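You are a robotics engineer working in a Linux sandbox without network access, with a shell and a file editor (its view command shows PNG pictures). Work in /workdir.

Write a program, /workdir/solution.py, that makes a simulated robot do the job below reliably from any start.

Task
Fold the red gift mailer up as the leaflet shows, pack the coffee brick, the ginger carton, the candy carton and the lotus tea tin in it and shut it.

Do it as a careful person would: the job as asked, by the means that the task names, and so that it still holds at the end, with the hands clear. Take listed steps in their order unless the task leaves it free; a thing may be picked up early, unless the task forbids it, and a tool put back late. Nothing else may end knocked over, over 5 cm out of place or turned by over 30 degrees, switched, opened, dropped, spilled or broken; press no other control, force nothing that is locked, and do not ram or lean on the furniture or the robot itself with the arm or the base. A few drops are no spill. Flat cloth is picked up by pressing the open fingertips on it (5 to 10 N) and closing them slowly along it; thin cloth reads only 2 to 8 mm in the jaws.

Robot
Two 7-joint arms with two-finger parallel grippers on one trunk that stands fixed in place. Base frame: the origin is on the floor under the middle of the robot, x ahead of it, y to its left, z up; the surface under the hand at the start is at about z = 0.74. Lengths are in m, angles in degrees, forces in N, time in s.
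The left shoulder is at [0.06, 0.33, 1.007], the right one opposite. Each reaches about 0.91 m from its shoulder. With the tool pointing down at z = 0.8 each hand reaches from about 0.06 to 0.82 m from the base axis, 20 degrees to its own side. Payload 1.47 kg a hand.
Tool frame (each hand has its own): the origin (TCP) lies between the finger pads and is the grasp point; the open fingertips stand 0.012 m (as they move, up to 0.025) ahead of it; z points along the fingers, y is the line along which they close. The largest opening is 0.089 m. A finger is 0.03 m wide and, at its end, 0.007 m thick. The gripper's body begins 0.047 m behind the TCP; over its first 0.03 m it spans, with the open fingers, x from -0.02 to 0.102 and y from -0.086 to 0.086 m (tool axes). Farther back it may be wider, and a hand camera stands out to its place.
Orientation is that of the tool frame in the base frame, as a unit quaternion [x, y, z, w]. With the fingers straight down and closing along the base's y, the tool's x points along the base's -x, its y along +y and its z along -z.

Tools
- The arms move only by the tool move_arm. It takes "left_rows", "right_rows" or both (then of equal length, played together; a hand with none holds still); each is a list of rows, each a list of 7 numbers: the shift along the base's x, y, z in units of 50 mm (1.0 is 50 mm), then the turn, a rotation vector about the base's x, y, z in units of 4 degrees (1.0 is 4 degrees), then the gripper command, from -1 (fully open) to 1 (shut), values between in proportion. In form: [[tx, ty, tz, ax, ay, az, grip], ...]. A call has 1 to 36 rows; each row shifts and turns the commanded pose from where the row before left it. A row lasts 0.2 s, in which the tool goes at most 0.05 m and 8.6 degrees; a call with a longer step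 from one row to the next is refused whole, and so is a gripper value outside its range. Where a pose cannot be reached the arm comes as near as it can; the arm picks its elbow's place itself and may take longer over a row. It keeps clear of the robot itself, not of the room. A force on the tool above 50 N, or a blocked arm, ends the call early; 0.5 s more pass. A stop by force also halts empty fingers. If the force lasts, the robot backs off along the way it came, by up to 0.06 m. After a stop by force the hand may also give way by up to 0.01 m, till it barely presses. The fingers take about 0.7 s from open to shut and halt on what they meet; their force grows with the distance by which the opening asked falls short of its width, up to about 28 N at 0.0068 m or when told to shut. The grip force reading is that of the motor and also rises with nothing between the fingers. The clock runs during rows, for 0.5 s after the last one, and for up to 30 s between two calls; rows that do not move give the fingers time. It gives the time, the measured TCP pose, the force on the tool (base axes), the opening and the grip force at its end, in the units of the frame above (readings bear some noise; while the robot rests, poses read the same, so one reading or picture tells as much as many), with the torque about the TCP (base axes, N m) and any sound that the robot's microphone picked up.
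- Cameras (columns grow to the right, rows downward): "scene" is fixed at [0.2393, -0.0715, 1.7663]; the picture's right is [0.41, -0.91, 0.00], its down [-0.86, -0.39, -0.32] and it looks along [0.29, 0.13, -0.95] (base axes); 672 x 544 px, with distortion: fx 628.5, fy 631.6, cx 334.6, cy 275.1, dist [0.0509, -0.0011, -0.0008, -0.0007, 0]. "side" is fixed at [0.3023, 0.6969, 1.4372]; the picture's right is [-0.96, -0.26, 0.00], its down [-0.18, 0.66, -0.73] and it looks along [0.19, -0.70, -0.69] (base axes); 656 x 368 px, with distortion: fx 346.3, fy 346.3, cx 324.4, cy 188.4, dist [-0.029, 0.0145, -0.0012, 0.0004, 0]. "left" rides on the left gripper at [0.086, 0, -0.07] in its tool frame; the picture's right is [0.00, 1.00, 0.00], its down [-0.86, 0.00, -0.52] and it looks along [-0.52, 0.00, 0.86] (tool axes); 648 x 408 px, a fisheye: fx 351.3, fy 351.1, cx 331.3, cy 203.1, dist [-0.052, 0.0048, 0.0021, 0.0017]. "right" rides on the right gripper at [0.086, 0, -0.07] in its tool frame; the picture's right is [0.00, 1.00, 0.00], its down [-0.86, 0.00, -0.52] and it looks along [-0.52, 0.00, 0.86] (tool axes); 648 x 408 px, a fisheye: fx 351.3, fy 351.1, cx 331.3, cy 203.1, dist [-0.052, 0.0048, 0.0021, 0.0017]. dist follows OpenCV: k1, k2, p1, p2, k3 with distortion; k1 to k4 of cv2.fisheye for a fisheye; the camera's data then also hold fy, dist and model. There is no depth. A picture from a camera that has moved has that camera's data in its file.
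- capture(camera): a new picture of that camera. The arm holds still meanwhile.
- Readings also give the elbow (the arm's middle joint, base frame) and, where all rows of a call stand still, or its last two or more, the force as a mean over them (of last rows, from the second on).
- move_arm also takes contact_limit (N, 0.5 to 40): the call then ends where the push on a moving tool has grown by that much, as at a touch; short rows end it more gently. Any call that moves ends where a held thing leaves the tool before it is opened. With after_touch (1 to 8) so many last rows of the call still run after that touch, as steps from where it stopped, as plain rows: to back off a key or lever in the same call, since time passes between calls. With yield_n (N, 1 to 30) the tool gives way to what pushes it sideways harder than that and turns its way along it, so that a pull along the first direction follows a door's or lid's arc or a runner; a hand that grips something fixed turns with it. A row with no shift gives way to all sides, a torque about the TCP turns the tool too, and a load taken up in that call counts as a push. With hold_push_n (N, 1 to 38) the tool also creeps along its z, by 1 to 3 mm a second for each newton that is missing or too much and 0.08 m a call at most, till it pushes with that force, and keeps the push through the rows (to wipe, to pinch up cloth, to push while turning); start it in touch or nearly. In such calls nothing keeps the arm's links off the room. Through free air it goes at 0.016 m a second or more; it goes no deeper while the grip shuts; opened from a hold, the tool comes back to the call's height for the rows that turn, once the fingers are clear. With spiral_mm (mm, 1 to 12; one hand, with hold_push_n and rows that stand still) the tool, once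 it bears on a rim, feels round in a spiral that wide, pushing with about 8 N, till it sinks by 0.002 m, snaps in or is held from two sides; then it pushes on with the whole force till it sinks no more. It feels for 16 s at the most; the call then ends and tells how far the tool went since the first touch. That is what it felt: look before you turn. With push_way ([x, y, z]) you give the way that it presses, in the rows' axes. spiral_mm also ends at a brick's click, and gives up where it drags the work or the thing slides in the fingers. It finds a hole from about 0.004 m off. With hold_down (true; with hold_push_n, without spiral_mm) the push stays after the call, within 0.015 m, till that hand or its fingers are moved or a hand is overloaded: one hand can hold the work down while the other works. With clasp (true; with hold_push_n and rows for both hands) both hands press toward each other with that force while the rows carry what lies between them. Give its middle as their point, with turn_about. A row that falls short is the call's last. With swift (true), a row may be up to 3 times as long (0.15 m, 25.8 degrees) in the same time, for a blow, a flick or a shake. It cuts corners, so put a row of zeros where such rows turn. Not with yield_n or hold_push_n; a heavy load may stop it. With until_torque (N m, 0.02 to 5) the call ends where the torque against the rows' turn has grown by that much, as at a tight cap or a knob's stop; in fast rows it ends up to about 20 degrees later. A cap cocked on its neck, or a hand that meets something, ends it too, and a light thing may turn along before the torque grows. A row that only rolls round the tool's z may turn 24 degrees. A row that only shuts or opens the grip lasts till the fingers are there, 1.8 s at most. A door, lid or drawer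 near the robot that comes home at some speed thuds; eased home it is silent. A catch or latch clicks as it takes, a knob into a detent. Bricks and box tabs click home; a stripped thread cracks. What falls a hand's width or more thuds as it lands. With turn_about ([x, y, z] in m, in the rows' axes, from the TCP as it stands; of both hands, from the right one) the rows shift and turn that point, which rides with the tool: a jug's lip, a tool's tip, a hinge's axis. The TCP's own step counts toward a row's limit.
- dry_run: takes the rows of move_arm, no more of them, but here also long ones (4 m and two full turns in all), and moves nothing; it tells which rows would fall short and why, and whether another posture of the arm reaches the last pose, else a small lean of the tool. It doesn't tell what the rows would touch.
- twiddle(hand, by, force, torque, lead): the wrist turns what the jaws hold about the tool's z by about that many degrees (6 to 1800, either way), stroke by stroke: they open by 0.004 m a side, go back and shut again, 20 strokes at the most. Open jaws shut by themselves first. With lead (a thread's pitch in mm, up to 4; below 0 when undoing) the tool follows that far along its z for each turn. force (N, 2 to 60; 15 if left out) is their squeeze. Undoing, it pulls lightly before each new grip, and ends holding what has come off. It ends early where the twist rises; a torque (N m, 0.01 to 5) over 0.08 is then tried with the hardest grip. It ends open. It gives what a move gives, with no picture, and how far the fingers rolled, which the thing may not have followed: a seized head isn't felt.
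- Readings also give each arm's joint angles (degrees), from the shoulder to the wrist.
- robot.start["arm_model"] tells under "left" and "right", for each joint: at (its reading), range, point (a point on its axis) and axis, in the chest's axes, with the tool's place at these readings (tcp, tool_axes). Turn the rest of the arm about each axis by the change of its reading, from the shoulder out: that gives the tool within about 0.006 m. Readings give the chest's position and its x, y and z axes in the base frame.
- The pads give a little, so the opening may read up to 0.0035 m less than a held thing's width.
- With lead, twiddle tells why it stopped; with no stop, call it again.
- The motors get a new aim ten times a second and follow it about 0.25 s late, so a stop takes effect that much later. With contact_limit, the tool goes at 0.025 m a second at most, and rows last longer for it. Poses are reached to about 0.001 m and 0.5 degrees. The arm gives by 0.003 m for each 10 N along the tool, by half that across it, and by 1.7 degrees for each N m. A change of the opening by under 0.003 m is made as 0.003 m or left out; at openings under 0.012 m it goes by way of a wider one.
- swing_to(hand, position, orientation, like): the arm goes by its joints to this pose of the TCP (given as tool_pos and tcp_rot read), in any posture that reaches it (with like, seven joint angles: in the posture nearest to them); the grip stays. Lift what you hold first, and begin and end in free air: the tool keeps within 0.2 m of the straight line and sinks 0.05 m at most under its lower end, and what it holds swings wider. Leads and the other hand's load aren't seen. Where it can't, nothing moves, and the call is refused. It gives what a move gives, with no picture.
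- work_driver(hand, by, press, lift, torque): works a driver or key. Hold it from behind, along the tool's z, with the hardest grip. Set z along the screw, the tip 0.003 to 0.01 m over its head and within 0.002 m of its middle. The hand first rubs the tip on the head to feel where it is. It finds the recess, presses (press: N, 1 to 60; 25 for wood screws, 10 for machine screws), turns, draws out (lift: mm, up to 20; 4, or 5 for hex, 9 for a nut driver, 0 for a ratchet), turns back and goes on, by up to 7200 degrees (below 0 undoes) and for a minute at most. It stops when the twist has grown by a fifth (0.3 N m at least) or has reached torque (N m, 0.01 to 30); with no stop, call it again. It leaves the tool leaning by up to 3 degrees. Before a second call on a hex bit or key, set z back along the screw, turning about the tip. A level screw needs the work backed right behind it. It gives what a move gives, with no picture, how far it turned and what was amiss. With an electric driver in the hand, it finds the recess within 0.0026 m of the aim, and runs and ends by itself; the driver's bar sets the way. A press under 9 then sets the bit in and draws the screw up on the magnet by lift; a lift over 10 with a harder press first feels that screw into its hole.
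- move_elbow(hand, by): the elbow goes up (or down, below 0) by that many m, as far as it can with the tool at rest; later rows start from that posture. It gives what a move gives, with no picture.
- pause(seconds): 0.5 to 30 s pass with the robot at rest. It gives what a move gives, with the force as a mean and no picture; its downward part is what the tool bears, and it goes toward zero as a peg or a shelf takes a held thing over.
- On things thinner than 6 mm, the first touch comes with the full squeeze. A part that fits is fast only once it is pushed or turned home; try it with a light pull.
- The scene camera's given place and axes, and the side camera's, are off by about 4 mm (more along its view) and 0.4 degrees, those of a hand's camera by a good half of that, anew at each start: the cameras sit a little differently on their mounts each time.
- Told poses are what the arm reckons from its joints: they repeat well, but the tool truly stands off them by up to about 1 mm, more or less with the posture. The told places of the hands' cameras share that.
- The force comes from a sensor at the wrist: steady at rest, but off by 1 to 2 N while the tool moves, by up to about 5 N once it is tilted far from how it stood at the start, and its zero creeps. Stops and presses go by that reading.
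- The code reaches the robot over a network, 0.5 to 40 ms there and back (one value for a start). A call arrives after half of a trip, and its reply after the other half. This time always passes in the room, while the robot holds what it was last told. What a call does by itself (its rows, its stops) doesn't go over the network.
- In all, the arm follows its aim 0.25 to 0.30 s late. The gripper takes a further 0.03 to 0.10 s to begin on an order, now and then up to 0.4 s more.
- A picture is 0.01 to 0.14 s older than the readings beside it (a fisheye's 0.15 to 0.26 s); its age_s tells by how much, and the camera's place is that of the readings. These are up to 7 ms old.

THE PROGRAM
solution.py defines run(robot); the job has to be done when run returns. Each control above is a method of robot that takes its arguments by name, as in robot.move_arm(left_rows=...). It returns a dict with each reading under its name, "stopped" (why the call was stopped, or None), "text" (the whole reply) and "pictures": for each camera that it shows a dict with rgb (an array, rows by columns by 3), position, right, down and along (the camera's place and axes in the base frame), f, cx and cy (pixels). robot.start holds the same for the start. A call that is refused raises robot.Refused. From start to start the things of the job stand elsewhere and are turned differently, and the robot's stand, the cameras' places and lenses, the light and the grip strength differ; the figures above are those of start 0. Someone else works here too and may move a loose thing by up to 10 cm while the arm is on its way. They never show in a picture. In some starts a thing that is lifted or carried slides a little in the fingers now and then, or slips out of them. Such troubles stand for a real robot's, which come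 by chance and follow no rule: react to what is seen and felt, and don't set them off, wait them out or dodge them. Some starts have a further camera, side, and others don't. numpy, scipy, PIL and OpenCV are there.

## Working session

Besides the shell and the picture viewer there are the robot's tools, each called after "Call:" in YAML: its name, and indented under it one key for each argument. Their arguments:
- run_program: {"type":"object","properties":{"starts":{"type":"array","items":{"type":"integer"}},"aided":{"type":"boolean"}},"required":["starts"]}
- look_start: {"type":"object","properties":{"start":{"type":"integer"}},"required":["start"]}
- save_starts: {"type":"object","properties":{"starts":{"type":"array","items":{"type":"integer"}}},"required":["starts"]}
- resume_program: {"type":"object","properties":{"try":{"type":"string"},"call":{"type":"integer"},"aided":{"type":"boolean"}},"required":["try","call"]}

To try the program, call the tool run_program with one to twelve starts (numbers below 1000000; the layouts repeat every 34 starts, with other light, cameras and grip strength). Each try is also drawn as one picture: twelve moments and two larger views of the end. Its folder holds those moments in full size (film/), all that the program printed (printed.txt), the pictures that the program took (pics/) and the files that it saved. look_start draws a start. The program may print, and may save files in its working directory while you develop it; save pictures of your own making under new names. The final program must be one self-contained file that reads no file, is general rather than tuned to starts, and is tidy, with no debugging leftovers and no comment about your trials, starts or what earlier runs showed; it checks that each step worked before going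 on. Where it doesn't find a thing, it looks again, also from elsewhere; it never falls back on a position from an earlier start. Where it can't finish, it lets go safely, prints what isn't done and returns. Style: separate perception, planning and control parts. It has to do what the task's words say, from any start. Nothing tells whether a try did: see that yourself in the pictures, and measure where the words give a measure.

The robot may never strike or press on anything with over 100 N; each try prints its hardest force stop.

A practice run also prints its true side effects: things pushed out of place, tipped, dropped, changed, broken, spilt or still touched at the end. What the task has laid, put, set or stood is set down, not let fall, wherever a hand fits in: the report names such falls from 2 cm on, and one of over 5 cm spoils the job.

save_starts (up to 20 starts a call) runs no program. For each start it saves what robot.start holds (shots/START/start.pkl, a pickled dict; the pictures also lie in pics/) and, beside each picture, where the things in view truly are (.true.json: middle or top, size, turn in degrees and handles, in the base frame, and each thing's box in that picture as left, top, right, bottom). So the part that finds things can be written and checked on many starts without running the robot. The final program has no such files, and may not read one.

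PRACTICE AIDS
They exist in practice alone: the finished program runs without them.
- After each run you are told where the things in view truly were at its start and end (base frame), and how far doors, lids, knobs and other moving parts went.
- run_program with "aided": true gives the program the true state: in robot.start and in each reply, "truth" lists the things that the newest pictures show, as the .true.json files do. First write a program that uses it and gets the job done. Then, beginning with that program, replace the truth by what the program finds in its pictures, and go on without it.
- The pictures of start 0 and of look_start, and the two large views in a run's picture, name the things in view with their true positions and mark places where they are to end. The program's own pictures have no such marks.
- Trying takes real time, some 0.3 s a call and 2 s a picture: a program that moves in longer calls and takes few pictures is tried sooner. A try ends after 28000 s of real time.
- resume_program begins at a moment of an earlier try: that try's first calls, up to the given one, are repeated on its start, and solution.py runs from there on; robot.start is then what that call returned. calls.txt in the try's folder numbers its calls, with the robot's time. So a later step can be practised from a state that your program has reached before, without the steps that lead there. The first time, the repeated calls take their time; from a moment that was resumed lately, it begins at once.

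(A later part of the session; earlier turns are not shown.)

Call:
run_program:
  starts: [34,35,38,39,40,41,42,43,44,45,47]
  aided: true

```text
start 34: the program ran to its end; ended at 23 s after 17 calls; force stops 0; side effects: none; picture: runs/055_start34/film.png
truly, at the start (base frame, m): red gift mailer middle [0.429, 0.037, 0.741], turned -93.0 degrees; coffee brick middle [0.416, 0.361, 0.753], turned -22.0 degrees; red gift mailer inside top [0.433, 0.037, 0.743], turned -93.0 degrees; ginger carton middle [0.571, 0.282, 0.752], turned -132.0 degrees; candy carton middle [0.409, -0.353, 0.751], turned 60.0 degrees; lotus tea tin middle [0.6, -0.232, 0.753], turned 126.0 degrees; red gift mailer right inner wall middle [0.419, -0.161, 0.741], turned to 0.0 degrees (shut 90.0, open 0.0); red gift mailer left outer wall middle [0.435, 0.17, 0.741], turned to -0.0 degrees (shut 90.0, open 0.0); red gift mailer left wall top middle [0.437, 0.202, 0.741], turned to 0.0 degrees (shut 90.0, open 0.0); red gift mailer right wall top middle [0.421, -0.129, 0.741], turned to 0.0 degrees (shut 90.0, open 0.0); red gift mailer left inner wall middle [0.438, 0.235, 0.741], turned to 0.0 degrees (shut 90.0, open 0.0); red gift mailer right outer wall middle [0.422, -0.096, 0.741], turned to -0.0 degrees (shut 90.0, open 0.0); red gift mailer left front ear middle [0.346, 0.168, 0.741], turned to -0.0 degrees (shut 90.0, open 0.0); red gift mailer left back ear middle [0.524, 0.159, 0.741], turned to 0.0 degrees (shut 90.0, open 0.0); red gift mailer right back ear middle [0.511, -0.094, 0.741], turned to 0.0 degrees (shut 90.0, open 0.0); red gift mailer right front ear middle [0.334, -0.086, 0.741], turned to -0.0 degrees (shut 90.0, open 0.0)
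truly, at the end (base frame, m): red gift mailer middle [0.429, 0.037, 0.741], turned -93.0 degrees; coffee brick middle [0.416, 0.361, 0.753], turned -22.0 degrees; red gift mailer inside top [0.433, 0.037, 0.743], turned -93.0 degrees; ginger carton middle [0.571, 0.282, 0.752], turned -132.0 degrees; candy carton middle [0.409, -0.353, 0.751], turned 60.0 degrees; lotus tea tin middle [0.6, -0.232, 0.753], turned 126.0 degrees; red gift mailer left outer wall middle [0.435, 0.17, 0.741], turned to -0.0 degrees (shut 90.0, open 0.0); red gift mailer left back ear middle [0.524, 0.159, 0.741], turned to 0.0 degrees (shut 90.0, open 0.0); red gift mailer left wall top middle [0.437, 0.202, 0.741], turned to 0.0 degrees (shut 90.0, open 0.0); red gift mailer right inner wall middle [0.419, -0.161, 0.741], turned to 0.0 degrees (shut 90.0, open 0.0); red gift mailer right wall top middle [0.421, -0.129, 0.741], turned to 0.0 degrees (shut 90.0, open 0.0); red gift mailer left inner wall middle [0.438, 0.235, 0.741], turned to 0.0 degrees (shut 90.0, open 0.0); red gift mailer right back ear middle [0.511, -0.094, 0.741], turned to 0.0 degrees (shut 90.0, open 0.0); red gift mailer right outer wall middle [0.422, -0.096, 0.741], turned to -0.0 degrees (shut 90.0, open 0.0); red gift mailer left front ear middle [0.346, 0.168, 0.741], turned to -0.0 degrees (shut 90.0, open 0.0); red gift mailer left lid wing middle [0.614, 0.142, 0.741], turned to 0.0 degrees (shut 90.0, open 0.0)
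truly, parts that move: red gift mailer right inner wall turns from 90 (shut) to 0 (open) degrees: 0 at the start, 0 to 0 on the way, 0 at the end; red gift mailer left outer wall turns from 90 (shut) to 0 (open) degrees: -0 at the start, -0 to -0 on the way, -0 at the end; red gift mailer left wall top turns from 90 (shut) to 0 (open) degrees: 0 at the start, 0 to 0 on the way, 0 at the end; red gift mailer right wall top turns from 90 (shut) to 0 (open) degrees: 0 at the start, 0 to 0 on the way, 0 at the end; red gift mailer left inner wall turns from 90 (shut) to 0 (open) degrees: 0 at the start, 0 to 0 on the way, 0 at the end; red gift mailer right outer wall turns from 90 (shut) to 0 (open) degrees: -0 at the start, -0 to -0 on the way, -0 at the end; red gift mailer left front ear turns from 90 (shut) to 0 (open) degrees: -0 at the start, -0 to -0 on the way, -0 at the end; red gift mailer left back ear turns from 90 (shut) to 0 (open) degrees: 0 at the start, 0 to 0 on the way, 0 at the end
-1 2.1 [  7.  -3.  -4.  96.  -0.  87. -86.]
-1 5.0 [-73.  41. 110.  93. -39. 100. -56.]
1 7.2 [  8.  -2.  -4.  96.  -0.  87. -86.]
1 10.3 [-73.  41. 110.  93. -39. 100. -56.]
   see blank [429.9  36.4 -92.8] err [ 0.9 -0.6  0.2]  n 1411 0.97
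   see coffee brick [416.1 358.8 -21.6] err [ 0.1 -2.2  0.4] n 121 0.73 like 0.99
   see ginger carton [571.9 282.5  48.4] err [0.9 0.5 0.4] n 165 0.71 like 1.00
   see candy carton [ 410.5 -352.9   59.9] err [ 1.5  0.1 -0.1] n 165 0.82 like 1.00
   see lotus tea tin [ 600.5 -232.     0. ] err [ 0.5 -0.   0. ] n 176 0.76 like 1.00

start 35: the program ran to its end; ended at 23 s after 17 calls; force stops 0; side effects: none; picture: runs/055_start35/film.png
truly, at the start (base frame, m): red gift mailer middle [0.556, -0.065, 0.741], turned -37.0 degrees; coffee brick middle [0.406, 0.239, 0.753], turned 61.0 degrees; red gift mailer inside top [0.559, -0.062, 0.743], turned -37.0 degrees; ginger carton middle [0.606, 0.298, 0.752], turned 139.0 degrees; candy carton middle [0.613, -0.447, 0.751], turned -74.0 degrees; lotus tea tin middle [0.499, -0.448, 0.753], turned -28.0 degrees; red gift mailer left back ear middle [0.509, 0.082, 0.741], turned to 0.0 degrees (shut 90.0, open 0.0); red gift mailer left inner wall middle [0.398, 0.055, 0.741], turned to 0.0 degrees (shut 90.0, open 0.0); red gift mailer left wall top middle [0.424, 0.035, 0.741], turned to 0.0 degrees (shut 90.0, open 0.0); red gift mailer left lid wing middle [0.574, 0.147, 0.741], turned to 0.0 degrees (shut 90.0, open 0.0); red gift mailer left outer wall middle [0.45, 0.015, 0.741], turned to -0.0 degrees (shut 90.0, open 0.0); red gift mailer left front ear middle [0.402, -0.059, 0.741], turned to -0.0 degrees (shut 90.0, open 0.0); red gift mailer back wall middle [0.611, 0.007, 0.741], turned to -0.0 degrees (shut 90.0, open 0.0); red gift mailer lid middle [0.664, 0.077, 0.741], turned to -0.0 degrees (shut 90.0, open 0.0); red gift mailer front wall middle [0.502, -0.137, 0.741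], turned to 0.0 degrees (shut 90.0, open 0.0); red gift mailer tuck flap middle [0.715, 0.145, 0.741], turned to -0.0 degrees (shut 90.0, open 0.0)
truly, at the end (base frame, m): red gift mailer middle [0.556, -0.065, 0.741], turned -37.0 degrees; coffee brick middle [0.406, 0.239, 0.753], turned 61.0 degrees; red gift mailer inside top [0.559, -0.062, 0.743], turned -37.0 degrees; ginger carton middle [0.606, 0.298, 0.752], turned 139.0 degrees; candy carton middle [0.613, -0.447, 0.751], turned -74.0 degrees; lotus tea tin middle [0.499, -0.448, 0.753], turned -28.0 degrees; red gift mailer front wall middle [0.502, -0.137, 0.741], turned to 0.0 degrees (shut 90.0, open 0.0); red gift mailer left back ear middle [0.509, 0.082, 0.741], turned to 0.0 degrees (shut 90.0, open 0.0); red gift mailer left lid wing middle [0.574, 0.147, 0.741], turned to 0.0 degrees (shut 90.0, open 0.0); red gift mailer right front ear middle [0.604, -0.212, 0.741], turned to -0.0 degrees (shut 90.0, open 0.0); red gift mailer left front ear middle [0.402, -0.059, 0.741], turned to -0.0 degrees (shut 90.0, open 0.0); red gift mailer left inner wall middle [0.398, 0.055, 0.741], turned to 0.0 degrees (shut 90.0, open 0.0); red gift mailer left wall top middle [0.424, 0.035, 0.741], turned to 0.0 degrees (shut 90.0, open 0.0); red gift mailer left outer wall middle [0.45, 0.015, 0.741], turned to -0.0 degrees (shut 90.0, open 0.0); red gift mailer right outer wall middle [0.662, -0.145, 0.741], turned to -0.0 degrees (shut 90.0, open 0.0); red gift mailer lid middle [0.664, 0.077, 0.741], turned to -0.0 degrees (shut 90.0, open 0.0)
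truly, parts that move: red gift mailer left back ear turns from 90 (shut) to 0 (open) degrees: 0 at the start, 0 to 0 on the way, 0 at the end; red gift mailer left inner wall turns from 90 (shut) to 0 (open) degrees: 0 at the start, 0 to 0 on the way, 0 at the end; red gift mailer left wall top turns from 90 (shut) to 0 (open) degrees: 0 at the start, 0 to 0 on the way, 0 at the end; red gift mailer left lid wing turns from 90 (shut) to 0 (open) degrees: 0 at the start, 0 to 0 on the way, 0 at the end; red gift mailer left outer wall turns from 90 (shut) to 0 (open) degrees: -0 at the start, -0 to -0 on the way, -0 at the end; red gift mailer left front ear turns from 90 (shut) to 0 (open) degrees: -0 at the start, -0 to -0 on the way, -0 at the end; red gift mailer back wall turns from 90 (shut) to 0 (open) degrees: -0 at the start, -0 to -0 on the way, -0 at the end; red gift mailer lid turns from 90 (shut) to 0 (open) degrees: -0 at the start, -0 to -0 on the way, -0 at the end
-1 2.1 [  8.  -3.  -4.  96.  -0.  87. -86.]
-1 4.9 [-73.  41. 110.  93. -39. 100. -56.]
1 7.0 [  8.  -3.  -4.  96.   0.  87. -86.]
1 10.1 [-73.  41. 110.  93. -39. 100. -56.]
   see blank [555.7 -63.3 -37.3] err [-0.3  1.7 -0.3]  n 1366 0.96
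   see coffee brick [407.  241.1  61.7] err [1.  2.1 0.7] n 183 0.80 like 0.99
   see ginger carton [606.7 298.9 -41.1] err [ 0.7  0.9 -0.1] n 170 0.72 like 1.00
   see candy carton [ 611.5 -444.8  -75. ] err [-1.5  2.2 -1. ] n 181 0.91 like 0.99
   see lotus tea tin [ 498.9 -444.8   -0. ] err [-0.1  3.2  0. ] n 126 0.75 like 0.70

start 38: the program ran to its end; ended at 23 s after 17 calls; force stops 0; side effects: none; picture: runs/055_start38/film.png
truly, at the start (base frame, m): red gift mailer middle [0.454, -0.089, 0.741], turned -107.0 degrees; coffee brick middle [0.481, 0.263, 0.753], turned 35.0 degrees; red gift mailer inside top [0.458, -0.09, 0.743], turned -107.0 degrees; ginger carton middle [0.583, 0.235, 0.752], turned -7.0 degrees; candy carton middle [0.562, -0.453, 0.751], turned 136.0 degrees; lotus tea tin middle [0.733, -0.303, 0.753], turned -163.0 degrees; red gift mailer right lid wing middle [0.594, -0.249, 0.741], turned to 0.0 degrees (shut 90.0, open 0.0); red gift mailer right back ear middle [0.503, -0.236, 0.741], turned to 0.0 degrees (shut 90.0, open 0.0); red gift mailer left inner wall middle [0.511, 0.101, 0.741], turned to 0.0 degrees (shut 90.0, open 0.0); red gift mailer left wall top middle [0.501, 0.07, 0.741], turned to 0.0 degrees (shut 90.0, open 0.0); red gift mailer left front ear middle [0.405, 0.058, 0.741], turned to -0.0 degrees (shut 90.0, open 0.0); red gift mailer left outer wall middle [0.492, 0.039, 0.741], turned to -0.0 degrees (shut 90.0, open 0.0); red gift mailer right inner wall middle [0.398, -0.279, 0.741], turned to 0.0 degrees (shut 90.0, open 0.0); red gift mailer right wall top middle [0.407, -0.248, 0.741], turned to 0.0 degrees (shut 90.0, open 0.0); red gift mailer right outer wall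 middle [0.416, -0.216, 0.741], turned to -0.0 degrees (shut 90.0, open 0.0); red gift mailer left back ear middle [0.575, 0.008, 0.741], turned to 0.0 degrees (shut 90.0, open 0.0)
truly, at the end (base frame, m): red gift mailer middle [0.454, -0.089, 0.741], turned -107.0 degrees; coffee brick middle [0.481, 0.263, 0.753], turned 35.0 degrees; red gift mailer inside top [0.458, -0.09, 0.743], turned -107.0 degrees; ginger carton middle [0.583, 0.235, 0.752], turned -7.0 degrees; candy carton middle [0.562, -0.453, 0.751], turned 136.0 degrees; lotus tea tin middle [0.733, -0.303, 0.753], turned -163.0 degrees; red gift mailer right back ear middle [0.503, -0.236, 0.741], turned to 0.0 degrees (shut 90.0, open 0.0); red gift mailer left inner wall middle [0.511, 0.101, 0.741], turned to 0.0 degrees (shut 90.0, open 0.0); red gift mailer right outer wall middle [0.416, -0.216, 0.741], turned to -0.0 degrees (shut 90.0, open 0.0); red gift mailer back wall middle [0.541, -0.114, 0.741], turned to -0.0 degrees (shut 90.0, open 0.0); red gift mailer left wall top middle [0.501, 0.07, 0.741], turned to 0.0 degrees (shut 90.0, open 0.0); red gift mailer right wall top middle [0.407, -0.248, 0.741], turned to 0.0 degrees (shut 90.0, open 0.0); red gift mailer left outer wall middle [0.492, 0.039, 0.741], turned to -0.0 degrees (shut 90.0, open 0.0); red gift mailer left front ear middle [0.405, 0.058, 0.741], turned to -0.0 degrees (shut 90.0, open 0.0); red gift mailer right inner wall middle [0.398, -0.279, 0.741], turned to 0.0 degrees (shut 90.0, open 0.0); red gift mailer right lid wing middle [0.594, -0.249, 0.741], turned to 0.0 degrees (shut 90.0, open 0.0)
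truly, parts that move: red gift mailer right lid wing turns from 90 (shut) to 0 (open) degrees: 0 at the start, 0 to 0 on the way, 0 at the end; red gift mailer right back ear turns from 90 (shut) to 0 (open) degrees: 0 at the start, 0 to 0 on the way, 0 at the end; red gift mailer left inner wall turns from 90 (shut) to 0 (open) degrees: 0 at the start, 0 to 0 on the way, 0 at the end; red gift mailer left wall top turns from 90 (shut) to 0 (open) degrees: 0 at the start, 0 to 0 on the way, 0 at the end; red gift mailer left front ear turns from 90 (shut) to 0 (open) degrees: -0 at the start, -0 to -0 on the way, -0 at the end; red gift mailer left outer wall turns from 90 (shut) to 0 (open) degrees: -0 at the start, -0 to -0 on the way, -0 at the end; red gift mailer right inner wall turns from 90 (shut) to 0 (open) degrees: 0 at the start, 0 to 0 on the way, 0 at the end; red gift mailer right wall top turns from 90 (shut) to 0 (open) degrees: 0 at the start, 0 to 0 on the way, 0 at the end
-1 2.0 [ 12.  -3.  -8.  96.  -0.  87. -86.]
-1 5.2 [-72.  41. 110.  93. -39. 101. -56.]
1 7.9 [  8.  -3.  -4.  96.   0.  87. -86.]
1 10.8 [-73.  41. 110.  93. -39. 100. -56.]
   see blank [ 454.9  -87.7 -106.5] err [0.9 1.3 0.5]  n 1161 1.00
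   see coffee brick [481.2 262.8  34.9] err [ 0.2 -0.2 -0.1] n 225 0.93 like 0.93
   see ginger carton [583.7 235.   -7.5] err [ 0.7 -0.  -0.5] n 161 0.67 like 1.00
   see candy carton [ 561.9 -451.1  -43.7] err [-0.1  1.9  0.3] n 161 0.89 like 0.99
   see lotus tea tin [ 732.9 -300.6   -0. ] err [-0.1  2.4  0. ] n 110 0.82 like 0.98

start 39: the program ran to its end; ended at 24 s after 17 calls; force stops 0; side effects: none; picture: runs/055_start39/film.png
truly, at the start (base frame, m): red gift mailer middle [0.494, -0.094, 0.741], turned -95.0 degrees; coffee brick middle [0.668, 0.174, 0.753], turned 39.0 degrees; red gift mailer inside top [0.498, -0.095, 0.743], turned -95.0 degrees; ginger carton middle [0.429, 0.201, 0.752], turned 90.0 degrees; candy carton middle [0.589, -0.404, 0.751], turned 71.0 degrees; lotus tea tin middle [0.679, -0.356, 0.753], turned -95.0 degrees; red gift mailer left inner wall middle [0.511, 0.103, 0.741], turned to 0.0 degrees (shut 90.0, open 0.0); red gift mailer left wall top middle [0.508, 0.071, 0.741], turned to 0.0 degrees (shut 90.0, open 0.0); red gift mailer left outer wall middle [0.505, 0.038, 0.741], turned to -0.0 degrees (shut 90.0, open 0.0); red gift mailer left front ear middle [0.417, 0.04, 0.741], turned to -0.0 degrees (shut 90.0, open 0.0); red gift mailer right inner wall middle [0.477, -0.292, 0.741], turned to 0.0 degrees (shut 90.0, open 0.0); red gift mailer right wall top middle [0.48, -0.26, 0.741], turned to 0.0 degrees (shut 90.0, open 0.0); red gift mailer left back ear middle [0.593, 0.024, 0.741], turned to 0.0 degrees (shut 90.0, open 0.0); red gift mailer right outer wall middle [0.483, -0.227, 0.741], turned to -0.0 degrees (shut 90.0, open 0.0); red gift mailer right front ear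 middle [0.395, -0.213, 0.741], turned to -0.0 degrees (shut 90.0, open 0.0); red gift mailer right back ear middle [0.571, -0.228, 0.741], turned to 0.0 degrees (shut 90.0, open 0.0)
truly, at the end (base frame, m): red gift mailer middle [0.494, -0.094, 0.741], turned -95.0 degrees; coffee brick middle [0.668, 0.174, 0.753], turned 39.0 degrees; red gift mailer inside top [0.498, -0.095, 0.743], turned -95.0 degrees; ginger carton middle [0.429, 0.201, 0.752], turned 90.0 degrees; candy carton middle [0.589, -0.404, 0.751], turned 71.0 degrees; lotus tea tin middle [0.679, -0.356, 0.753], turned -95.0 degrees; red gift mailer right outer wall middle [0.483, -0.227, 0.741], turned to -0.0 degrees (shut 90.0, open 0.0); red gift mailer left inner wall middle [0.511, 0.103, 0.741], turned to 0.0 degrees (shut 90.0, open 0.0); red gift mailer right wall top middle [0.48, -0.26, 0.741], turned to 0.0 degrees (shut 90.0, open 0.0); red gift mailer right front ear middle [0.395, -0.213, 0.741], turned to -0.0 degrees (shut 90.0, open 0.0); red gift mailer left wall top middle [0.508, 0.071, 0.741], turned to 0.0 degrees (shut 90.0, open 0.0); red gift mailer right back ear middle [0.571, -0.228, 0.741], turned to 0.0 degrees (shut 90.0, open 0.0); red gift mailer front wall middle [0.405, -0.087, 0.741], turned to 0.0 degrees (shut 90.0, open 0.0); red gift mailer right inner wall middle [0.477, -0.292, 0.741], turned to 0.0 degrees (shut 90.0, open 0.0); red gift mailer back wall middle [0.584, -0.102, 0.741], turned to -0.0 degrees (shut 90.0, open 0.0); red gift mailer left outer wall middle [0.505, 0.038, 0.741], turned to -0.0 degrees (shut 90.0, open 0.0)
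truly, parts that move: red gift mailer left inner wall turns from 90 (shut) to 0 (open) degrees: 0 at the start, 0 to 0 on the way, 0 at the end; red gift mailer left wall top turns from 90 (shut) to 0 (open) degrees: 0 at the start, 0 to 0 on the way, 0 at the end; red gift mailer left outer wall turns from 90 (shut) to 0 (open) degrees: -0 at the start, -0 to -0 on the way, -0 at the end; red gift mailer left front ear turns from 90 (shut) to 0 (open) degrees: -0 at the start, -0 to -0 on the way, -0 at the end; red gift mailer right inner wall turns from 90 (shut) to 0 (open) degrees: 0 at the start, 0 to 0 on the way, 0 at the end; red gift mailer right wall top turns from 90 (shut) to 0 (open) degrees: 0 at the start, 0 to 0 on the way, 0 at the end; red gift mailer left back ear turns from 90 (shut) to 0 (open) degrees: 0 at the start, 0 to 0 on the way, 0 at the end; red gift mailer right outer wall turns from 90 (shut) to 0 (open) degrees: -0 at the start, -0 to -0 on the way, -0 at the end
-1 2.3 [ 10.  -3.  -7.  96.  -0.  87. -86.]
-1 5.4 [-72.  41. 110.  93. -39. 101. -55.]
1 7.6 [  7.  -3.  -4.  96.  -0.  87. -86.]
1 10.6 [-72.  41. 110.  93. -39. 101. -56.]
   see blank [493.7 -94.4 -94.8] err [-0.3 -0.4  0.2]  n 1468 1.00
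   see coffee brick [666.6 173.1  39.3] err [-1.4 -0.9  0.3] n 149 0.80 like 0.97
   see ginger carton [428.3 201.5  90.2] err [-0.7  0.5  0.2] n 217 0.82 like 1.00
   see candy carton [ 589.5 -403.4   71.6] err [0.5 0.6 0.6] n 217 0.98 like 0.99
   see lotus tea tin [ 678.9 -354.1    0. ] err [-0.1  1.9  0. ] n 161 0.86 like 0.99

start 40: the program ran to its end; ended at 23 s after 17 calls; force stops 0; side effects: none; picture: runs/055_start40/film.png
truly, at the start (base frame, m): red gift mailer middle [0.584, 0.02, 0.741], turned 122.0 degrees; coffee brick middle [0.533, 0.373, 0.753], turned -77.0 degrees; red gift mailer inside top [0.58, 0.018, 0.743], turned 122.0 degrees; ginger carton middle [0.716, 0.316, 0.752], turned -34.0 degrees; candy carton middle [0.568, -0.348, 0.751], turned -76.0 degrees; lotus tea tin middle [0.661, -0.423, 0.753], turned 138.0 degrees; red gift mailer left back ear middle [0.575, -0.135, 0.741], turned to 0.0 degrees (shut 90.0, open 0.0); red gift mailer left lid wing middle [0.491, -0.171, 0.741], turned to 0.0 degrees (shut 90.0, open 0.0); red gift mailer left inner wall middle [0.688, -0.149, 0.741], turned to 0.0 degrees (shut 90.0, open 0.0); red gift mailer left wall top middle [0.671, -0.121, 0.741], turned to 0.0 degrees (shut 90.0, open 0.0); red gift mailer left outer wall middle [0.654, -0.093, 0.741], turned to -0.0 degrees (shut 90.0, open 0.0); red gift mailer right inner wall middle [0.479, 0.188, 0.741], turned to 0.0 degrees (shut 90.0, open 0.0); red gift mailer lid middle [0.432, -0.074, 0.741], turned to -0.0 degrees (shut 90.0, open 0.0); red gift mailer back wall middle [0.507, -0.028, 0.741], turned to -0.0 degrees (shut 90.0, open 0.0); red gift mailer right wall top middle [0.496, 0.161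, 0.741], turned to 0.0 degrees (shut 90.0, open 0.0); red gift mailer right outer wall middle [0.514, 0.133, 0.741], turned to -0.0 degrees (shut 90.0, open 0.0)
truly, at the end (base frame, m): red gift mailer middle [0.584, 0.02, 0.741], turned 122.0 degrees; coffee brick middle [0.533, 0.373, 0.753], turned -77.0 degrees; red gift mailer inside top [0.58, 0.018, 0.743], turned 122.0 degrees; ginger carton middle [0.716, 0.316, 0.752], turned -34.0 degrees; candy carton middle [0.568, -0.348, 0.751], turned -76.0 degrees; lotus tea tin middle [0.661, -0.423, 0.753], turned 138.0 degrees; red gift mailer left lid wing middle [0.491, -0.171, 0.741], turned to 0.0 degrees (shut 90.0, open 0.0); red gift mailer right inner wall middle [0.479, 0.188, 0.741], turned to 0.0 degrees (shut 90.0, open 0.0); red gift mailer right wall top middle [0.496, 0.161, 0.741], turned to 0.0 degrees (shut 90.0, open 0.0); red gift mailer right outer wall middle [0.514, 0.133, 0.741], turned to -0.0 degrees (shut 90.0, open 0.0); red gift mailer right back ear middle [0.441, 0.081, 0.741], turned to 0.0 degrees (shut 90.0, open 0.0); red gift mailer left back ear middle [0.575, -0.135, 0.741], turned to 0.0 degrees (shut 90.0, open 0.0); red gift mailer lid middle [0.432, -0.074, 0.741], turned to -0.0 degrees (shut 90.0, open 0.0); red gift mailer right front ear middle [0.592, 0.174, 0.741], turned to -0.0 degrees (shut 90.0, open 0.0); red gift mailer tuck flap middle [0.36, -0.119, 0.741], turned to -0.0 degrees (shut 90.0, open 0.0); red gift mailer back wall middle [0.507, -0.028, 0.741], turned to -0.0 degrees (shut 90.0, open 0.0)
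truly, parts that move: red gift mailer left back ear turns from 90 (shut) to 0 (open) degrees: 0 at the start, 0 to 0 on the way, 0 at the end; red gift mailer left lid wing turns from 90 (shut) to 0 (open) degrees: 0 at the start, 0 to 0 on the way, 0 at the end; red gift mailer left inner wall turns from 90 (shut) to 0 (open) degrees: 0 at the start, 0 to 0 on the way, 0 at the end; red gift mailer left wall top turns from 90 (shut) to 0 (open) degrees: 0 at the start, 0 to 0 on the way, 0 at the end; red gift mailer left outer wall turns from 90 (shut) to 0 (open) degrees: -0 at the start, -0 to -0 on the way, -0 at the end; red gift mailer right inner wall turns from 90 (shut) to 0 (open) degrees: 0 at the start, 0 to 0 on the way, 0 at the end; red gift mailer lid turns from 90 (shut) to 0 (open) degrees: -0 at the start, -0 to -0 on the way, -0 at the end; red gift mailer back wall turns from 90 (shut) to 0 (open) degrees: -0 at the start, -0 to -0 on the way, -0 at the end
-1 2.1 [  8.  -3.  -4.  96.  -0.  87. -86.]
-1 5.0 [-73.  41. 110.  93. -39. 100. -56.]
1 7.4 [ -4.  -3.   8.  96.   0.  87. -86.]
1 10.3 [-73.  41. 110.  93. -39. 100. -56.]
   see blank [583.4  19.8 121.7] err [-0.6 -0.2 -0.3]  n 1156 0.99
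   see coffee brick [531.7 371.4 -78.7] err [-1.3 -1.6 -1.7] n 189 0.78 like 1.00
   see ginger carton [718.6 316.1 -36.8] err [ 2.6  0.1 -2.8] n 116 0.79 like 1.00
   see candy carton [ 568.6 -348.3  -76.3] err [ 0.6 -0.3 -0.3] n 207 0.78 like 1.00
   see lotus tea tin [ 659.9 -421.8   -0. ] err [-1.1  1.2  0. ] n 139 0.86 like 1.00

start 41: the program ran to its end; ended at 23 s after 17 calls; force stops 0; side effects: none; picture: runs/055_start41/film.png
truly, at the start (base frame, m): red gift mailer middle [0.567, -0.007, 0.741], turned -70.0 degrees; coffee brick middle [0.785, 0.269, 0.753], turned 36.0 degrees; red gift mailer inside top [0.571, -0.006, 0.743], turned -70.0 degrees; ginger carton middle [0.66, 0.332, 0.752], turned -46.0 degrees; candy carton middle [0.513, -0.334, 0.751], turned -48.0 degrees; lotus tea tin middle [0.808, -0.222, 0.753], turned 106.0 degrees; red gift mailer left inner wall middle [0.498, 0.178, 0.741], turned to 0.0 degrees (shut 90.0, open 0.0); red gift mailer left front ear middle [0.44, 0.08, 0.741], turned to -0.0 degrees (shut 90.0, open 0.0); red gift mailer left wall top middle [0.509, 0.148, 0.741], turned to 0.0 degrees (shut 90.0, open 0.0); red gift mailer left outer wall middle [0.521, 0.117, 0.741], turned to -0.0 degrees (shut 90.0, open 0.0); red gift mailer left back ear middle [0.606, 0.142, 0.741], turned to 0.0 degrees (shut 90.0, open 0.0); red gift mailer right front ear middle [0.528, -0.157, 0.741], turned to -0.0 degrees (shut 90.0, open 0.0); red gift mailer front wall middle [0.483, -0.039, 0.741], turned to 0.0 degrees (shut 90.0, open 0.0); red gift mailer right outer wall middle [0.614, -0.132, 0.741], turned to -0.0 degrees (shut 90.0, open 0.0); red gift mailer back wall middle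 [0.652, 0.024, 0.741], turned to -0.0 degrees (shut 90.0, open 0.0); red gift mailer right wall top middle [0.625, -0.163, 0.741], turned to 0.0 degrees (shut 90.0, open 0.0)
truly, at the end (base frame, m): red gift mailer middle [0.567, -0.007, 0.741], turned -70.0 degrees; coffee brick middle [0.785, 0.269, 0.753], turned 36.0 degrees; red gift mailer inside top [0.571, -0.006, 0.743], turned -70.0 degrees; ginger carton middle [0.66, 0.332, 0.752], turned -46.0 degrees; candy carton middle [0.513, -0.334, 0.751], turned -48.0 degrees; lotus tea tin middle [0.808, -0.222, 0.753], turned 106.0 degrees; red gift mailer left inner wall middle [0.498, 0.178, 0.741], turned to 0.0 degrees (shut 90.0, open 0.0); red gift mailer left wall top middle [0.509, 0.148, 0.741], turned to 0.0 degrees (shut 90.0, open 0.0); red gift mailer right front ear middle [0.528, -0.157, 0.741], turned to -0.0 degrees (shut 90.0, open 0.0); red gift mailer left outer wall middle [0.521, 0.117, 0.741], turned to -0.0 degrees (shut 90.0, open 0.0); red gift mailer left front ear middle [0.44, 0.08, 0.741], turned to -0.0 degrees (shut 90.0, open 0.0); red gift mailer left back ear middle [0.606, 0.142, 0.741], turned to 0.0 degrees (shut 90.0, open 0.0); red gift mailer front wall middle [0.483, -0.039, 0.741], turned to 0.0 degrees (shut 90.0, open 0.0); red gift mailer right outer wall middle [0.614, -0.132, 0.741], turned to -0.0 degrees (shut 90.0, open 0.0); red gift mailer right wall top middle [0.625, -0.163, 0.741], turned to 0.0 degrees (shut 90.0, open 0.0); red gift mailer right inner wall middle [0.636, -0.193, 0.741], turned to 0.0 degrees (shut 90.0, open 0.0)
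truly, parts that move: red gift mailer left inner wall turns from 90 (shut) to 0 (open) degrees: 0 at the start, 0 to 0 on the way, 0 at the end; red gift mailer left front ear turns from 90 (shut) to 0 (open) degrees: -0 at the start, -0 to -0 on the way, -0 at the end; red gift mailer left wall top turns from 90 (shut) to 0 (open) degrees: 0 at the start, 0 to 0 on the way, 0 at the end; red gift mailer left outer wall turns from 90 (shut) to 0 (open) degrees: -0 at the start, -0 to -0 on the way, -0 at the end; red gift mailer left back ear turns from 90 (shut) to 0 (open) degrees: 0 at the start, 0 to 0 on the way, 0 at the end; red gift mailer right front ear turns from 90 (shut) to 0 (open) degrees: -0 at the start, -0 to -0 on the way, -0 at the end; red gift mailer front wall turns from 90 (shut) to 0 (open) degrees: 0 at the start, 0 to 0 on the way, 0 at the end; red gift mailer right outer wall turns from 90 (shut) to 0 (open) degrees: -0 at the start, -0 to -0 on the way, -0 at the end
-1 2.1 [  8.  -3.  -4.  96.  -0.  87. -86.]
-1 5.0 [-73.  41. 110.  93. -39. 100. -56.]
1 7.1 [  8.  -3.  -4.  96.  -0.  87. -86.]
1 10.2 [-73.  41. 110.  93. -39. 100. -56.]
   see blank [567.4  -7.2 -69.5] err [ 0.4 -0.2  0.5]  n 1242 1.00
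   see coffee brick [785.6 268.5  34.8] err [ 0.6 -0.5 -1.2] n 83 0.64 like 0.85
   see ginger carton [659.1 332.2 -45.6] err [-0.9  0.2  0.4] n 150 0.74 like 1.00
   see candy carton [ 512.6 -335.   -49.1] err [-0.4 -1.  -1.1] n 182 0.79 like 1.00
   see lotus tea tin [ 808.5 -221.7   -0. ] err [0.5 0.3 0. ] n 81 0.65 like 1.00

start 42: the program ran to its end; ended at 23 s after 17 calls; force stops 0; side effects: none; picture: runs/055_start42/film.png
truly, at the start (base frame, m): red gift mailer middle [0.435, -0.037, 0.741], turned -74.0 degrees; coffee brick middle [0.538, 0.24, 0.753], turned 75.0 degrees; red gift mailer inside top [0.439, -0.036, 0.743], turned -74.0 degrees; ginger carton middle [0.363, 0.327, 0.752], turned 137.0 degrees; candy carton middle [0.393, -0.432, 0.751], turned -28.0 degrees; lotus tea tin middle [0.554, -0.465, 0.753], turned 123.0 degrees; red gift mailer left wall top middle [0.39, 0.122, 0.741], turned to 0.0 degrees (shut 90.0, open 0.0); red gift mailer left back ear middle [0.486, 0.109, 0.741], turned to 0.0 degrees (shut 90.0, open 0.0); red gift mailer left inner wall middle [0.381, 0.153, 0.741], turned to 0.0 degrees (shut 90.0, open 0.0); red gift mailer left outer wall middle [0.399, 0.091, 0.741], turned to -0.0 degrees (shut 90.0, open 0.0); red gift mailer left lid wing middle [0.577, 0.121, 0.741], turned to 0.0 degrees (shut 90.0, open 0.0); red gift mailer left front ear middle [0.316, 0.061, 0.741], turned to -0.0 degrees (shut 90.0, open 0.0); red gift mailer back wall middle [0.522, -0.013, 0.741], turned to -0.0 degrees (shut 90.0, open 0.0); red gift mailer lid middle [0.607, 0.011, 0.741], turned to -0.0 degrees (shut 90.0, open 0.0); red gift mailer front wall middle [0.349, -0.062, 0.741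], turned to 0.0 degrees (shut 90.0, open 0.0); red gift mailer right front ear middle [0.385, -0.183, 0.741], turned to -0.0 degrees (shut 90.0, open 0.0)
truly, at the end (base frame, m): red gift mailer middle [0.435, -0.037, 0.741], turned -74.0 degrees; coffee brick middle [0.538, 0.24, 0.753], turned 75.0 degrees; red gift mailer inside top [0.439, -0.036, 0.743], turned -74.0 degrees; ginger carton middle [0.363, 0.327, 0.752], turned 137.0 degrees; candy carton middle [0.393, -0.432, 0.751], turned -28.0 degrees; lotus tea tin middle [0.554, -0.465, 0.753], turned 123.0 degrees; red gift mailer right outer wall middle [0.472, -0.165, 0.741], turned to -0.0 degrees (shut 90.0, open 0.0); red gift mailer right wall top middle [0.481, -0.197, 0.741], turned to 0.0 degrees (shut 90.0, open 0.0); red gift mailer left back ear middle [0.486, 0.109, 0.741], turned to 0.0 degrees (shut 90.0, open 0.0); red gift mailer right inner wall middle [0.49, -0.228, 0.741], turned to 0.0 degrees (shut 90.0, open 0.0); red gift mailer right back ear middle [0.555, -0.135, 0.741], turned to 0.0 degrees (shut 90.0, open 0.0); red gift mailer right front ear middle [0.385, -0.183, 0.741], turned to -0.0 degrees (shut 90.0, open 0.0); red gift mailer left inner wall middle [0.381, 0.153, 0.741], turned to 0.0 degrees (shut 90.0, open 0.0); red gift mailer left wall top middle [0.39, 0.122, 0.741], turned to 0.0 degrees (shut 90.0, open 0.0); red gift mailer left lid wing middle [0.577, 0.121, 0.741], turned to 0.0 degrees (shut 90.0, open 0.0); red gift mailer left outer wall middle [0.399, 0.091, 0.741], turned to -0.0 degrees (shut 90.0, open 0.0)
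truly, parts that move: red gift mailer left wall top turns from 90 (shut) to 0 (open) degrees: 0 at the start, 0 to 0 on the way, 0 at the end; red gift mailer left back ear turns from 90 (shut) to 0 (open) degrees: 0 at the start, 0 to 0 on the way, 0 at the end; red gift mailer left inner wall turns from 90 (shut) to 0 (open) degrees: 0 at the start, 0 to 0 on the way, 0 at the end; red gift mailer left outer wall turns from 90 (shut) to 0 (open) degrees: -0 at the start, -0 to -0 on the way, -0 at the end; red gift mailer left lid wing turns from 90 (shut) to 0 (open) degrees: 0 at the start, 0 to 0 on the way, 0 at the end; red gift mailer left front ear turns from 90 (shut) to 0 (open) degrees: -0 at the start, -0 to -0 on the way, -0 at the end; red gift mailer back wall turns from 90 (shut) to 0 (open) degrees: -0 at the start, -0 to -0 on the way, -0 at the end; red gift mailer lid turns from 90 (shut) to 0 (open) degrees: -0 at the start, -0 to -0 on the way, -0 at the end
-1 2.0 [  9.  -3.  -6.  96.  -0.  87. -86.]
-1 5.0 [-73.  41. 110.  93. -39. 100. -56.]
1 7.1 [  7.  -2.  -4.  95.  -0.  87. -86.]
1 10.2 [-72.  41. 110.  93. -39. 101. -56.]
   see blank [436.4 -37.7 -74.2] err [ 1.4 -0.7 -0.2]  n 1302 0.98
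   see coffee brick [537.3 239.   75.7] err [-0.7 -1.   0.7] n 229 0.87 like 0.96
   see ginger carton [363.8 326.2 -42.8] err [ 0.8 -0.8  0.2] n 94 0.85 like 1.00
   see candy carton [ 393.8 -431.8  -28. ] err [ 0.8  0.2 -0. ] n 83 0.95 like 1.00
   see lotus tea tin [ 554.4 -462.5    0. ] err [0.4 2.5 0. ] n 145 0.74 like 0.94

start 43: the program ran to its end; ended at 23 s after 17 calls; force stops 0; side effects: none; picture: runs/055_start43/film.png
truly, at the start (base frame, m): red gift mailer middle [0.517, -0.008, 0.741], turned -39.0 degrees; coffee brick middle [0.388, 0.251, 0.753], turned 142.0 degrees; red gift mailer inside top [0.519, -0.005, 0.743], turned -39.0 degrees; ginger carton middle [0.587, 0.307, 0.752], turned 41.0 degrees; candy carton middle [0.387, -0.316, 0.751], turned -176.0 degrees; lotus tea tin middle [0.43, -0.499, 0.753], turned 173.0 degrees; red gift mailer left back ear middle [0.474, 0.141, 0.741], turned to 0.0 degrees (shut 90.0, open 0.0); red gift mailer left inner wall middle [0.363, 0.116, 0.741], turned to 0.0 degrees (shut 90.0, open 0.0); red gift mailer left wall top middle [0.388, 0.096, 0.741], turned to 0.0 degrees (shut 90.0, open 0.0); red gift mailer left outer wall middle [0.413, 0.075, 0.741], turned to -0.0 degrees (shut 90.0, open 0.0); red gift mailer left lid wing middle [0.541, 0.203, 0.741], turned to 0.0 degrees (shut 90.0, open 0.0); red gift mailer left front ear middle [0.362, 0.002, 0.741], turned to -0.0 degrees (shut 90.0, open 0.0); red gift mailer back wall middle [0.573, 0.062, 0.741], turned to -0.0 degrees (shut 90.0, open 0.0); red gift mailer front wall middle [0.461, -0.078, 0.741], turned to 0.0 degrees (shut 90.0, open 0.0); red gift mailer lid middle [0.629, 0.131, 0.741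], turned to -0.0 degrees (shut 90.0, open 0.0); red gift mailer right front ear middle [0.56, -0.157, 0.741], turned to -0.0 degrees (shut 90.0, open 0.0)
truly, at the end (base frame, m): red gift mailer middle [0.517, -0.008, 0.741], turned -39.0 degrees; coffee brick middle [0.388, 0.251, 0.753], turned 142.0 degrees; red gift mailer inside top [0.519, -0.005, 0.743], turned -39.0 degrees; ginger carton middle [0.587, 0.307, 0.752], turned 41.0 degrees; candy carton middle [0.387, -0.316, 0.751], turned -176.0 degrees; lotus tea tin middle [0.43, -0.499, 0.753], turned 173.0 degrees; red gift mailer left back ear middle [0.474, 0.141, 0.741], turned to 0.0 degrees (shut 90.0, open 0.0); red gift mailer left lid wing middle [0.541, 0.203, 0.741], turned to 0.0 degrees (shut 90.0, open 0.0); red gift mailer right front ear middle [0.56, -0.157, 0.741], turned to -0.0 degrees (shut 90.0, open 0.0); red gift mailer front wall middle [0.461, -0.078, 0.741], turned to 0.0 degrees (shut 90.0, open 0.0); red gift mailer left outer wall middle [0.413, 0.075, 0.741], turned to -0.0 degrees (shut 90.0, open 0.0); red gift mailer left wall top middle [0.388, 0.096, 0.741], turned to 0.0 degrees (shut 90.0, open 0.0); red gift mailer left inner wall middle [0.363, 0.116, 0.741], turned to 0.0 degrees (shut 90.0, open 0.0); red gift mailer back wall middle [0.573, 0.062, 0.741], turned to -0.0 degrees (shut 90.0, open 0.0); red gift mailer lid middle [0.629, 0.131, 0.741], turned to -0.0 degrees (shut 90.0, open 0.0); red gift mailer right outer wall middle [0.62, -0.092, 0.741], turned to -0.0 degrees (shut 90.0, open 0.0)
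truly, parts that move: red gift mailer left back ear turns from 90 (shut) to 0 (open) degrees: 0 at the start, 0 to 0 on the way, 0 at the end; red gift mailer left inner wall turns from 90 (shut) to 0 (open) degrees: 0 at the start, 0 to 0 on the way, 0 at the end; red gift mailer left wall top turns from 90 (shut) to 0 (open) degrees: 0 at the start, 0 to 0 on the way, 0 at the end; red gift mailer left outer wall turns from 90 (shut) to 0 (open) degrees: -0 at the start, -0 to -0 on the way, -0 at the end; red gift mailer left lid wing turns from 90 (shut) to 0 (open) degrees: 0 at the start, 0 to 0 on the way, 0 at the end; red gift mailer left front ear turns from 90 (shut) to 0 (open) degrees: -0 at the start, -0 to -0 on the way, -0 at the end; red gift mailer back wall turns from 90 (shut) to 0 (open) degrees: -0 at the start, -0 to -0 on the way, -0 at the end; red gift mailer front wall turns from 90 (shut) to 0 (open) degrees: 0 at the start, 0 to 0 on the way, 0 at the end
1 2.3 [  6.  -3.  -2.  96.  -0.  87. -86.]
1 5.2 [-73.  41. 110.  93. -39. 101. -56.]
-1 7.3 [  9.  -2.  -5.  95.  -0.  87. -86.]
-1 10.3 [-73.  41. 110.  93. -39. 100. -56.]
   see blank [517.2  -7.9 -39. ] err [0.2 0.1 0. ]  n 1476 1.00
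   see coffee brick [389.7 251.6 -39. ] err [ 1.7  0.6 -1. ] n 163 0.75 like 0.98
   see ginger carton [587.7 307.3  41.1] err [0.7 0.3 0.1] n 181 0.71 like 1.00
   see candy carton [ 388.7 -314.9    3.7] err [ 1.7  1.1 -0.3] n 132 0.74 like 1.00
   see lotus tea tin [ 431.  -498.6   -0. ] err [1.  0.4 0. ] n 55 0.86 like 0.81

start 44: the program ran to its end; ended at 23 s after 17 calls; force stops 0; side effects: none; picture: runs/055_start44/film.png
truly, at the start (base frame, m): red gift mailer middle [0.52, -0.029, 0.741], turned -30.0 degrees; coffee brick middle [0.481, 0.298, 0.753], turned -79.0 degrees; red gift mailer inside top [0.522, -0.026, 0.743], turned -30.0 degrees; ginger carton middle [0.66, 0.321, 0.752], turned 59.0 degrees; candy carton middle [0.393, -0.296, 0.751], turned 51.0 degrees; lotus tea tin middle [0.557, -0.276, 0.753], turned 126.0 degrees; red gift mailer left lid wing middle [0.51, 0.183, 0.741], turned to 0.0 degrees (shut 90.0, open 0.0); red gift mailer left back ear middle [0.453, 0.111, 0.741], turned to 0.0 degrees (shut 90.0, open 0.0); red gift mailer front wall middle [0.475, -0.107, 0.741], turned to 0.0 degrees (shut 90.0, open 0.0); red gift mailer left inner wall middle [0.347, 0.069, 0.741], turned to 0.0 degrees (shut 90.0, open 0.0); red gift mailer left wall top middle [0.375, 0.053, 0.741], turned to 0.0 degrees (shut 90.0, open 0.0); red gift mailer left outer wall middle [0.404, 0.037, 0.741], turned to -0.0 degrees (shut 90.0, open 0.0); red gift mailer left front ear middle [0.365, -0.043, 0.741], turned to -0.0 degrees (shut 90.0, open 0.0); red gift mailer right front ear middle [0.586, -0.169, 0.741], turned to -0.0 degrees (shut 90.0, open 0.0); red gift mailer lid middle [0.608, 0.126, 0.741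], turned to -0.0 degrees (shut 90.0, open 0.0); red gift mailer back wall middle [0.564, 0.049, 0.741], turned to -0.0 degrees (shut 90.0, open 0.0)
truly, at the end (base frame, m): red gift mailer middle [0.52, -0.029, 0.741], turned -30.0 degrees; coffee brick middle [0.481, 0.298, 0.753], turned -79.0 degrees; red gift mailer inside top [0.522, -0.026, 0.743], turned -30.0 degrees; ginger carton middle [0.66, 0.321, 0.752], turned 59.0 degrees; candy carton middle [0.393, -0.296, 0.751], turned 51.0 degrees; lotus tea tin middle [0.557, -0.276, 0.753], turned 126.0 degrees; red gift mailer left lid wing middle [0.51, 0.183, 0.741], turned to 0.0 degrees (shut 90.0, open 0.0); red gift mailer front wall middle [0.475, -0.107, 0.741], turned to 0.0 degrees (shut 90.0, open 0.0); red gift mailer left back ear middle [0.453, 0.111, 0.741], turned to 0.0 degrees (shut 90.0, open 0.0); red gift mailer right front ear middle [0.586, -0.169, 0.741], turned to -0.0 degrees (shut 90.0, open 0.0); red gift mailer lid middle [0.608, 0.126, 0.741], turned to -0.0 degrees (shut 90.0, open 0.0); red gift mailer back wall middle [0.564, 0.049, 0.741], turned to -0.0 degrees (shut 90.0, open 0.0); red gift mailer left outer wall middle [0.404, 0.037, 0.741], turned to -0.0 degrees (shut 90.0, open 0.0); red gift mailer left wall top middle [0.375, 0.053, 0.741], turned to 0.0 degrees (shut 90.0, open 0.0); red gift mailer left inner wall middle [0.347, 0.069, 0.741], turned to 0.0 degrees (shut 90.0, open 0.0); red gift mailer left front ear middle [0.365, -0.043, 0.741], turned to -0.0 degrees (shut 90.0, open 0.0)
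truly, parts that move: red gift mailer left lid wing turns from 90 (shut) to 0 (open) degrees: 0 at the start, 0 to 0 on the way, 0 at the end; red gift mailer left back ear turns from 90 (shut) to 0 (open) degrees: 0 at the start, 0 to 0 on the way, 0 at the end; red gift mailer front wall turns from 90 (shut) to 0 (open) degrees: 0 at the start, 0 to 0 on the way, 0 at the end; red gift mailer left inner wall turns from 90 (shut) to 0 (open) degrees: 0 at the start, 0 to 0 on the way, 0 at the end; red gift mailer left wall top turns from 90 (shut) to 0 (open) degrees: 0 at the start, 0 to 0 on the way, 0 at the end; red gift mailer left outer wall turns from 90 (shut) to 0 (open) degrees: -0 at the start, -0 to -0 on the way, -0 at the end; red gift mailer left front ear turns from 90 (shut) to 0 (open) degrees: -0 at the start, -0 to -0 on the way, -0 at the end; red gift mailer right front ear turns from 90 (shut) to 0 (open) degrees: -0 at the start, -0 to -0 on the way, -0 at the end
1 2.3 [  8.  -3.  -4.  96.  -0.  87. -86.]
1 5.2 [-73.  41. 110.  93. -39. 100. -56.]
-1 7.3 [  7.  -3.  -3.  96.  -0.  87. -86.]
-1 10.2 [-72.  41. 110.  93. -39. 101. -56.]
   see blank [519.9 -28.3 -29.9] err [-0.1  0.7  0.1]  n 1435 0.98
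   see coffee brick [482.1 297.9 -79.1] err [ 1.1 -0.1 -0.1] n 232 0.93 like 0.99
   see ginger carton [660.1 321.3  59.9] err [0.1 0.3 0.9] n 140 0.70 like 1.00
   see candy carton [ 393.2 -294.6   50.5] err [ 0.2  1.4 -0.5] n 150 0.80 like 1.00
   see lotus tea tin [ 557.2 -273.4   -0. ] err [0.2 2.6 0. ] n 190 0.82 like 1.00

start 45: the program ran to its end; ended at 26 s after 17 calls; force stops 0; side effects: none; picture: runs/055_start45/film.png
truly, at the start (base frame, m): red gift mailer middle [0.447, -0.144, 0.741], turned 33.0 degrees; coffee brick middle [0.42, 0.233, 0.753], turned -145.0 degrees; red gift mailer inside top [0.445, -0.14, 0.743], turned 33.0 degrees; ginger carton middle [0.741, 0.198, 0.752], turned -171.0 degrees; candy carton middle [0.597, -0.377, 0.751], turned 107.0 degrees; lotus tea tin middle [0.448, -0.45, 0.753], turned 167.0 degrees; red gift mailer left front ear middle [0.389, -0.287, 0.741], turned to -0.0 degrees (shut 90.0, open 0.0); red gift mailer front wall middle [0.496, -0.219, 0.741], turned to 0.0 degrees (shut 90.0, open 0.0); red gift mailer left outer wall middle [0.335, -0.217, 0.741], turned to -0.0 degrees (shut 90.0, open 0.0); red gift mailer left wall top middle [0.308, -0.235, 0.741], turned to 0.0 degrees (shut 90.0, open 0.0); red gift mailer left inner wall middle [0.281, -0.252, 0.741], turned to 0.0 degrees (shut 90.0, open 0.0); red gift mailer right lid wing middle [0.443, 0.069, 0.741], turned to 0.0 degrees (shut 90.0, open 0.0); red gift mailer lid middle [0.349, 0.006, 0.741], turned to -0.0 degrees (shut 90.0, open 0.0); red gift mailer tuck flap middle [0.302, 0.077, 0.741], turned to -0.0 degrees (shut 90.0, open 0.0); red gift mailer back wall middle [0.397, -0.068, 0.741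], turned to -0.0 degrees (shut 90.0, open 0.0); red gift mailer left back ear middle [0.292, -0.139, 0.741], turned to 0.0 degrees (shut 90.0, open 0.0)
truly, at the end (base frame, m): red gift mailer middle [0.447, -0.144, 0.741], turned 33.0 degrees; coffee brick middle [0.42, 0.233, 0.753], turned -145.0 degrees; red gift mailer inside top [0.445, -0.14, 0.743], turned 33.0 degrees; ginger carton middle [0.741, 0.198, 0.752], turned -171.0 degrees; candy carton middle [0.597, -0.377, 0.751], turned 107.0 degrees; lotus tea tin middle [0.448, -0.45, 0.753], turned 167.0 degrees; red gift mailer front wall middle [0.496, -0.219, 0.741], turned to 0.0 degrees (shut 90.0, open 0.0); red gift mailer right lid wing middle [0.443, 0.069, 0.741], turned to 0.0 degrees (shut 90.0, open 0.0); red gift mailer right front ear middle [0.601, -0.148, 0.741], turned to -0.0 degrees (shut 90.0, open 0.0); red gift mailer right outer wall middle [0.558, -0.071, 0.741], turned to -0.0 degrees (shut 90.0, open 0.0); red gift mailer back wall middle [0.397, -0.068, 0.741], turned to -0.0 degrees (shut 90.0, open 0.0); red gift mailer left front ear middle [0.389, -0.287, 0.741], turned to -0.0 degrees (shut 90.0, open 0.0); red gift mailer left outer wall middle [0.335, -0.217, 0.741], turned to -0.0 degrees (shut 90.0, open 0.0); red gift mailer right wall top middle [0.585, -0.053, 0.741], turned to 0.0 degrees (shut 90.0, open 0.0); red gift mailer right back ear middle [0.504, 0.0, 0.741], turned to 0.0 degrees (shut 90.0, open 0.0); red gift mailer left wall top middle [0.308, -0.235, 0.741], turned to 0.0 degrees (shut 90.0, open 0.0)
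truly, parts that move: red gift mailer left front ear turns from 90 (shut) to 0 (open) degrees: -0 at the start, -0 to -0 on the way, -0 at the end; red gift mailer front wall turns from 90 (shut) to 0 (open) degrees: 0 at the start, 0 to 0 on the way, 0 at the end; red gift mailer left outer wall turns from 90 (shut) to 0 (open) degrees: -0 at the start, -0 to -0 on the way, -0 at the end; red gift mailer left wall top turns from 90 (shut) to 0 (open) degrees: 0 at the start, 0 to 0 on the way, 0 at the end; red gift mailer left inner wall turns from 90 (shut) to 0 (open) degrees: 0 at the start, 0 to 0 on the way, 0 at the end; red gift mailer right lid wing turns from 90 (shut) to 0 (open) degrees: 0 at the start, 0 to 0 on the way, 0 at the end; red gift mailer lid turns from 90 (shut) to 0 (open) degrees: -0 at the start, -0 to -0 on the way, -0 at the end; red gift mailer tuck flap turns from 90 (shut) to 0 (open) degrees: -0 at the start, -0 to -0 on the way, -0 at the end
-1 2.0 [ 16.  -3. -12.  96.  -1.  87. -86.]
-1 5.2 [-72.  41. 110.  93. -39. 101. -55.]
1 10.7 [ -1.  -3.   5.  96.   0.  87. -87.]
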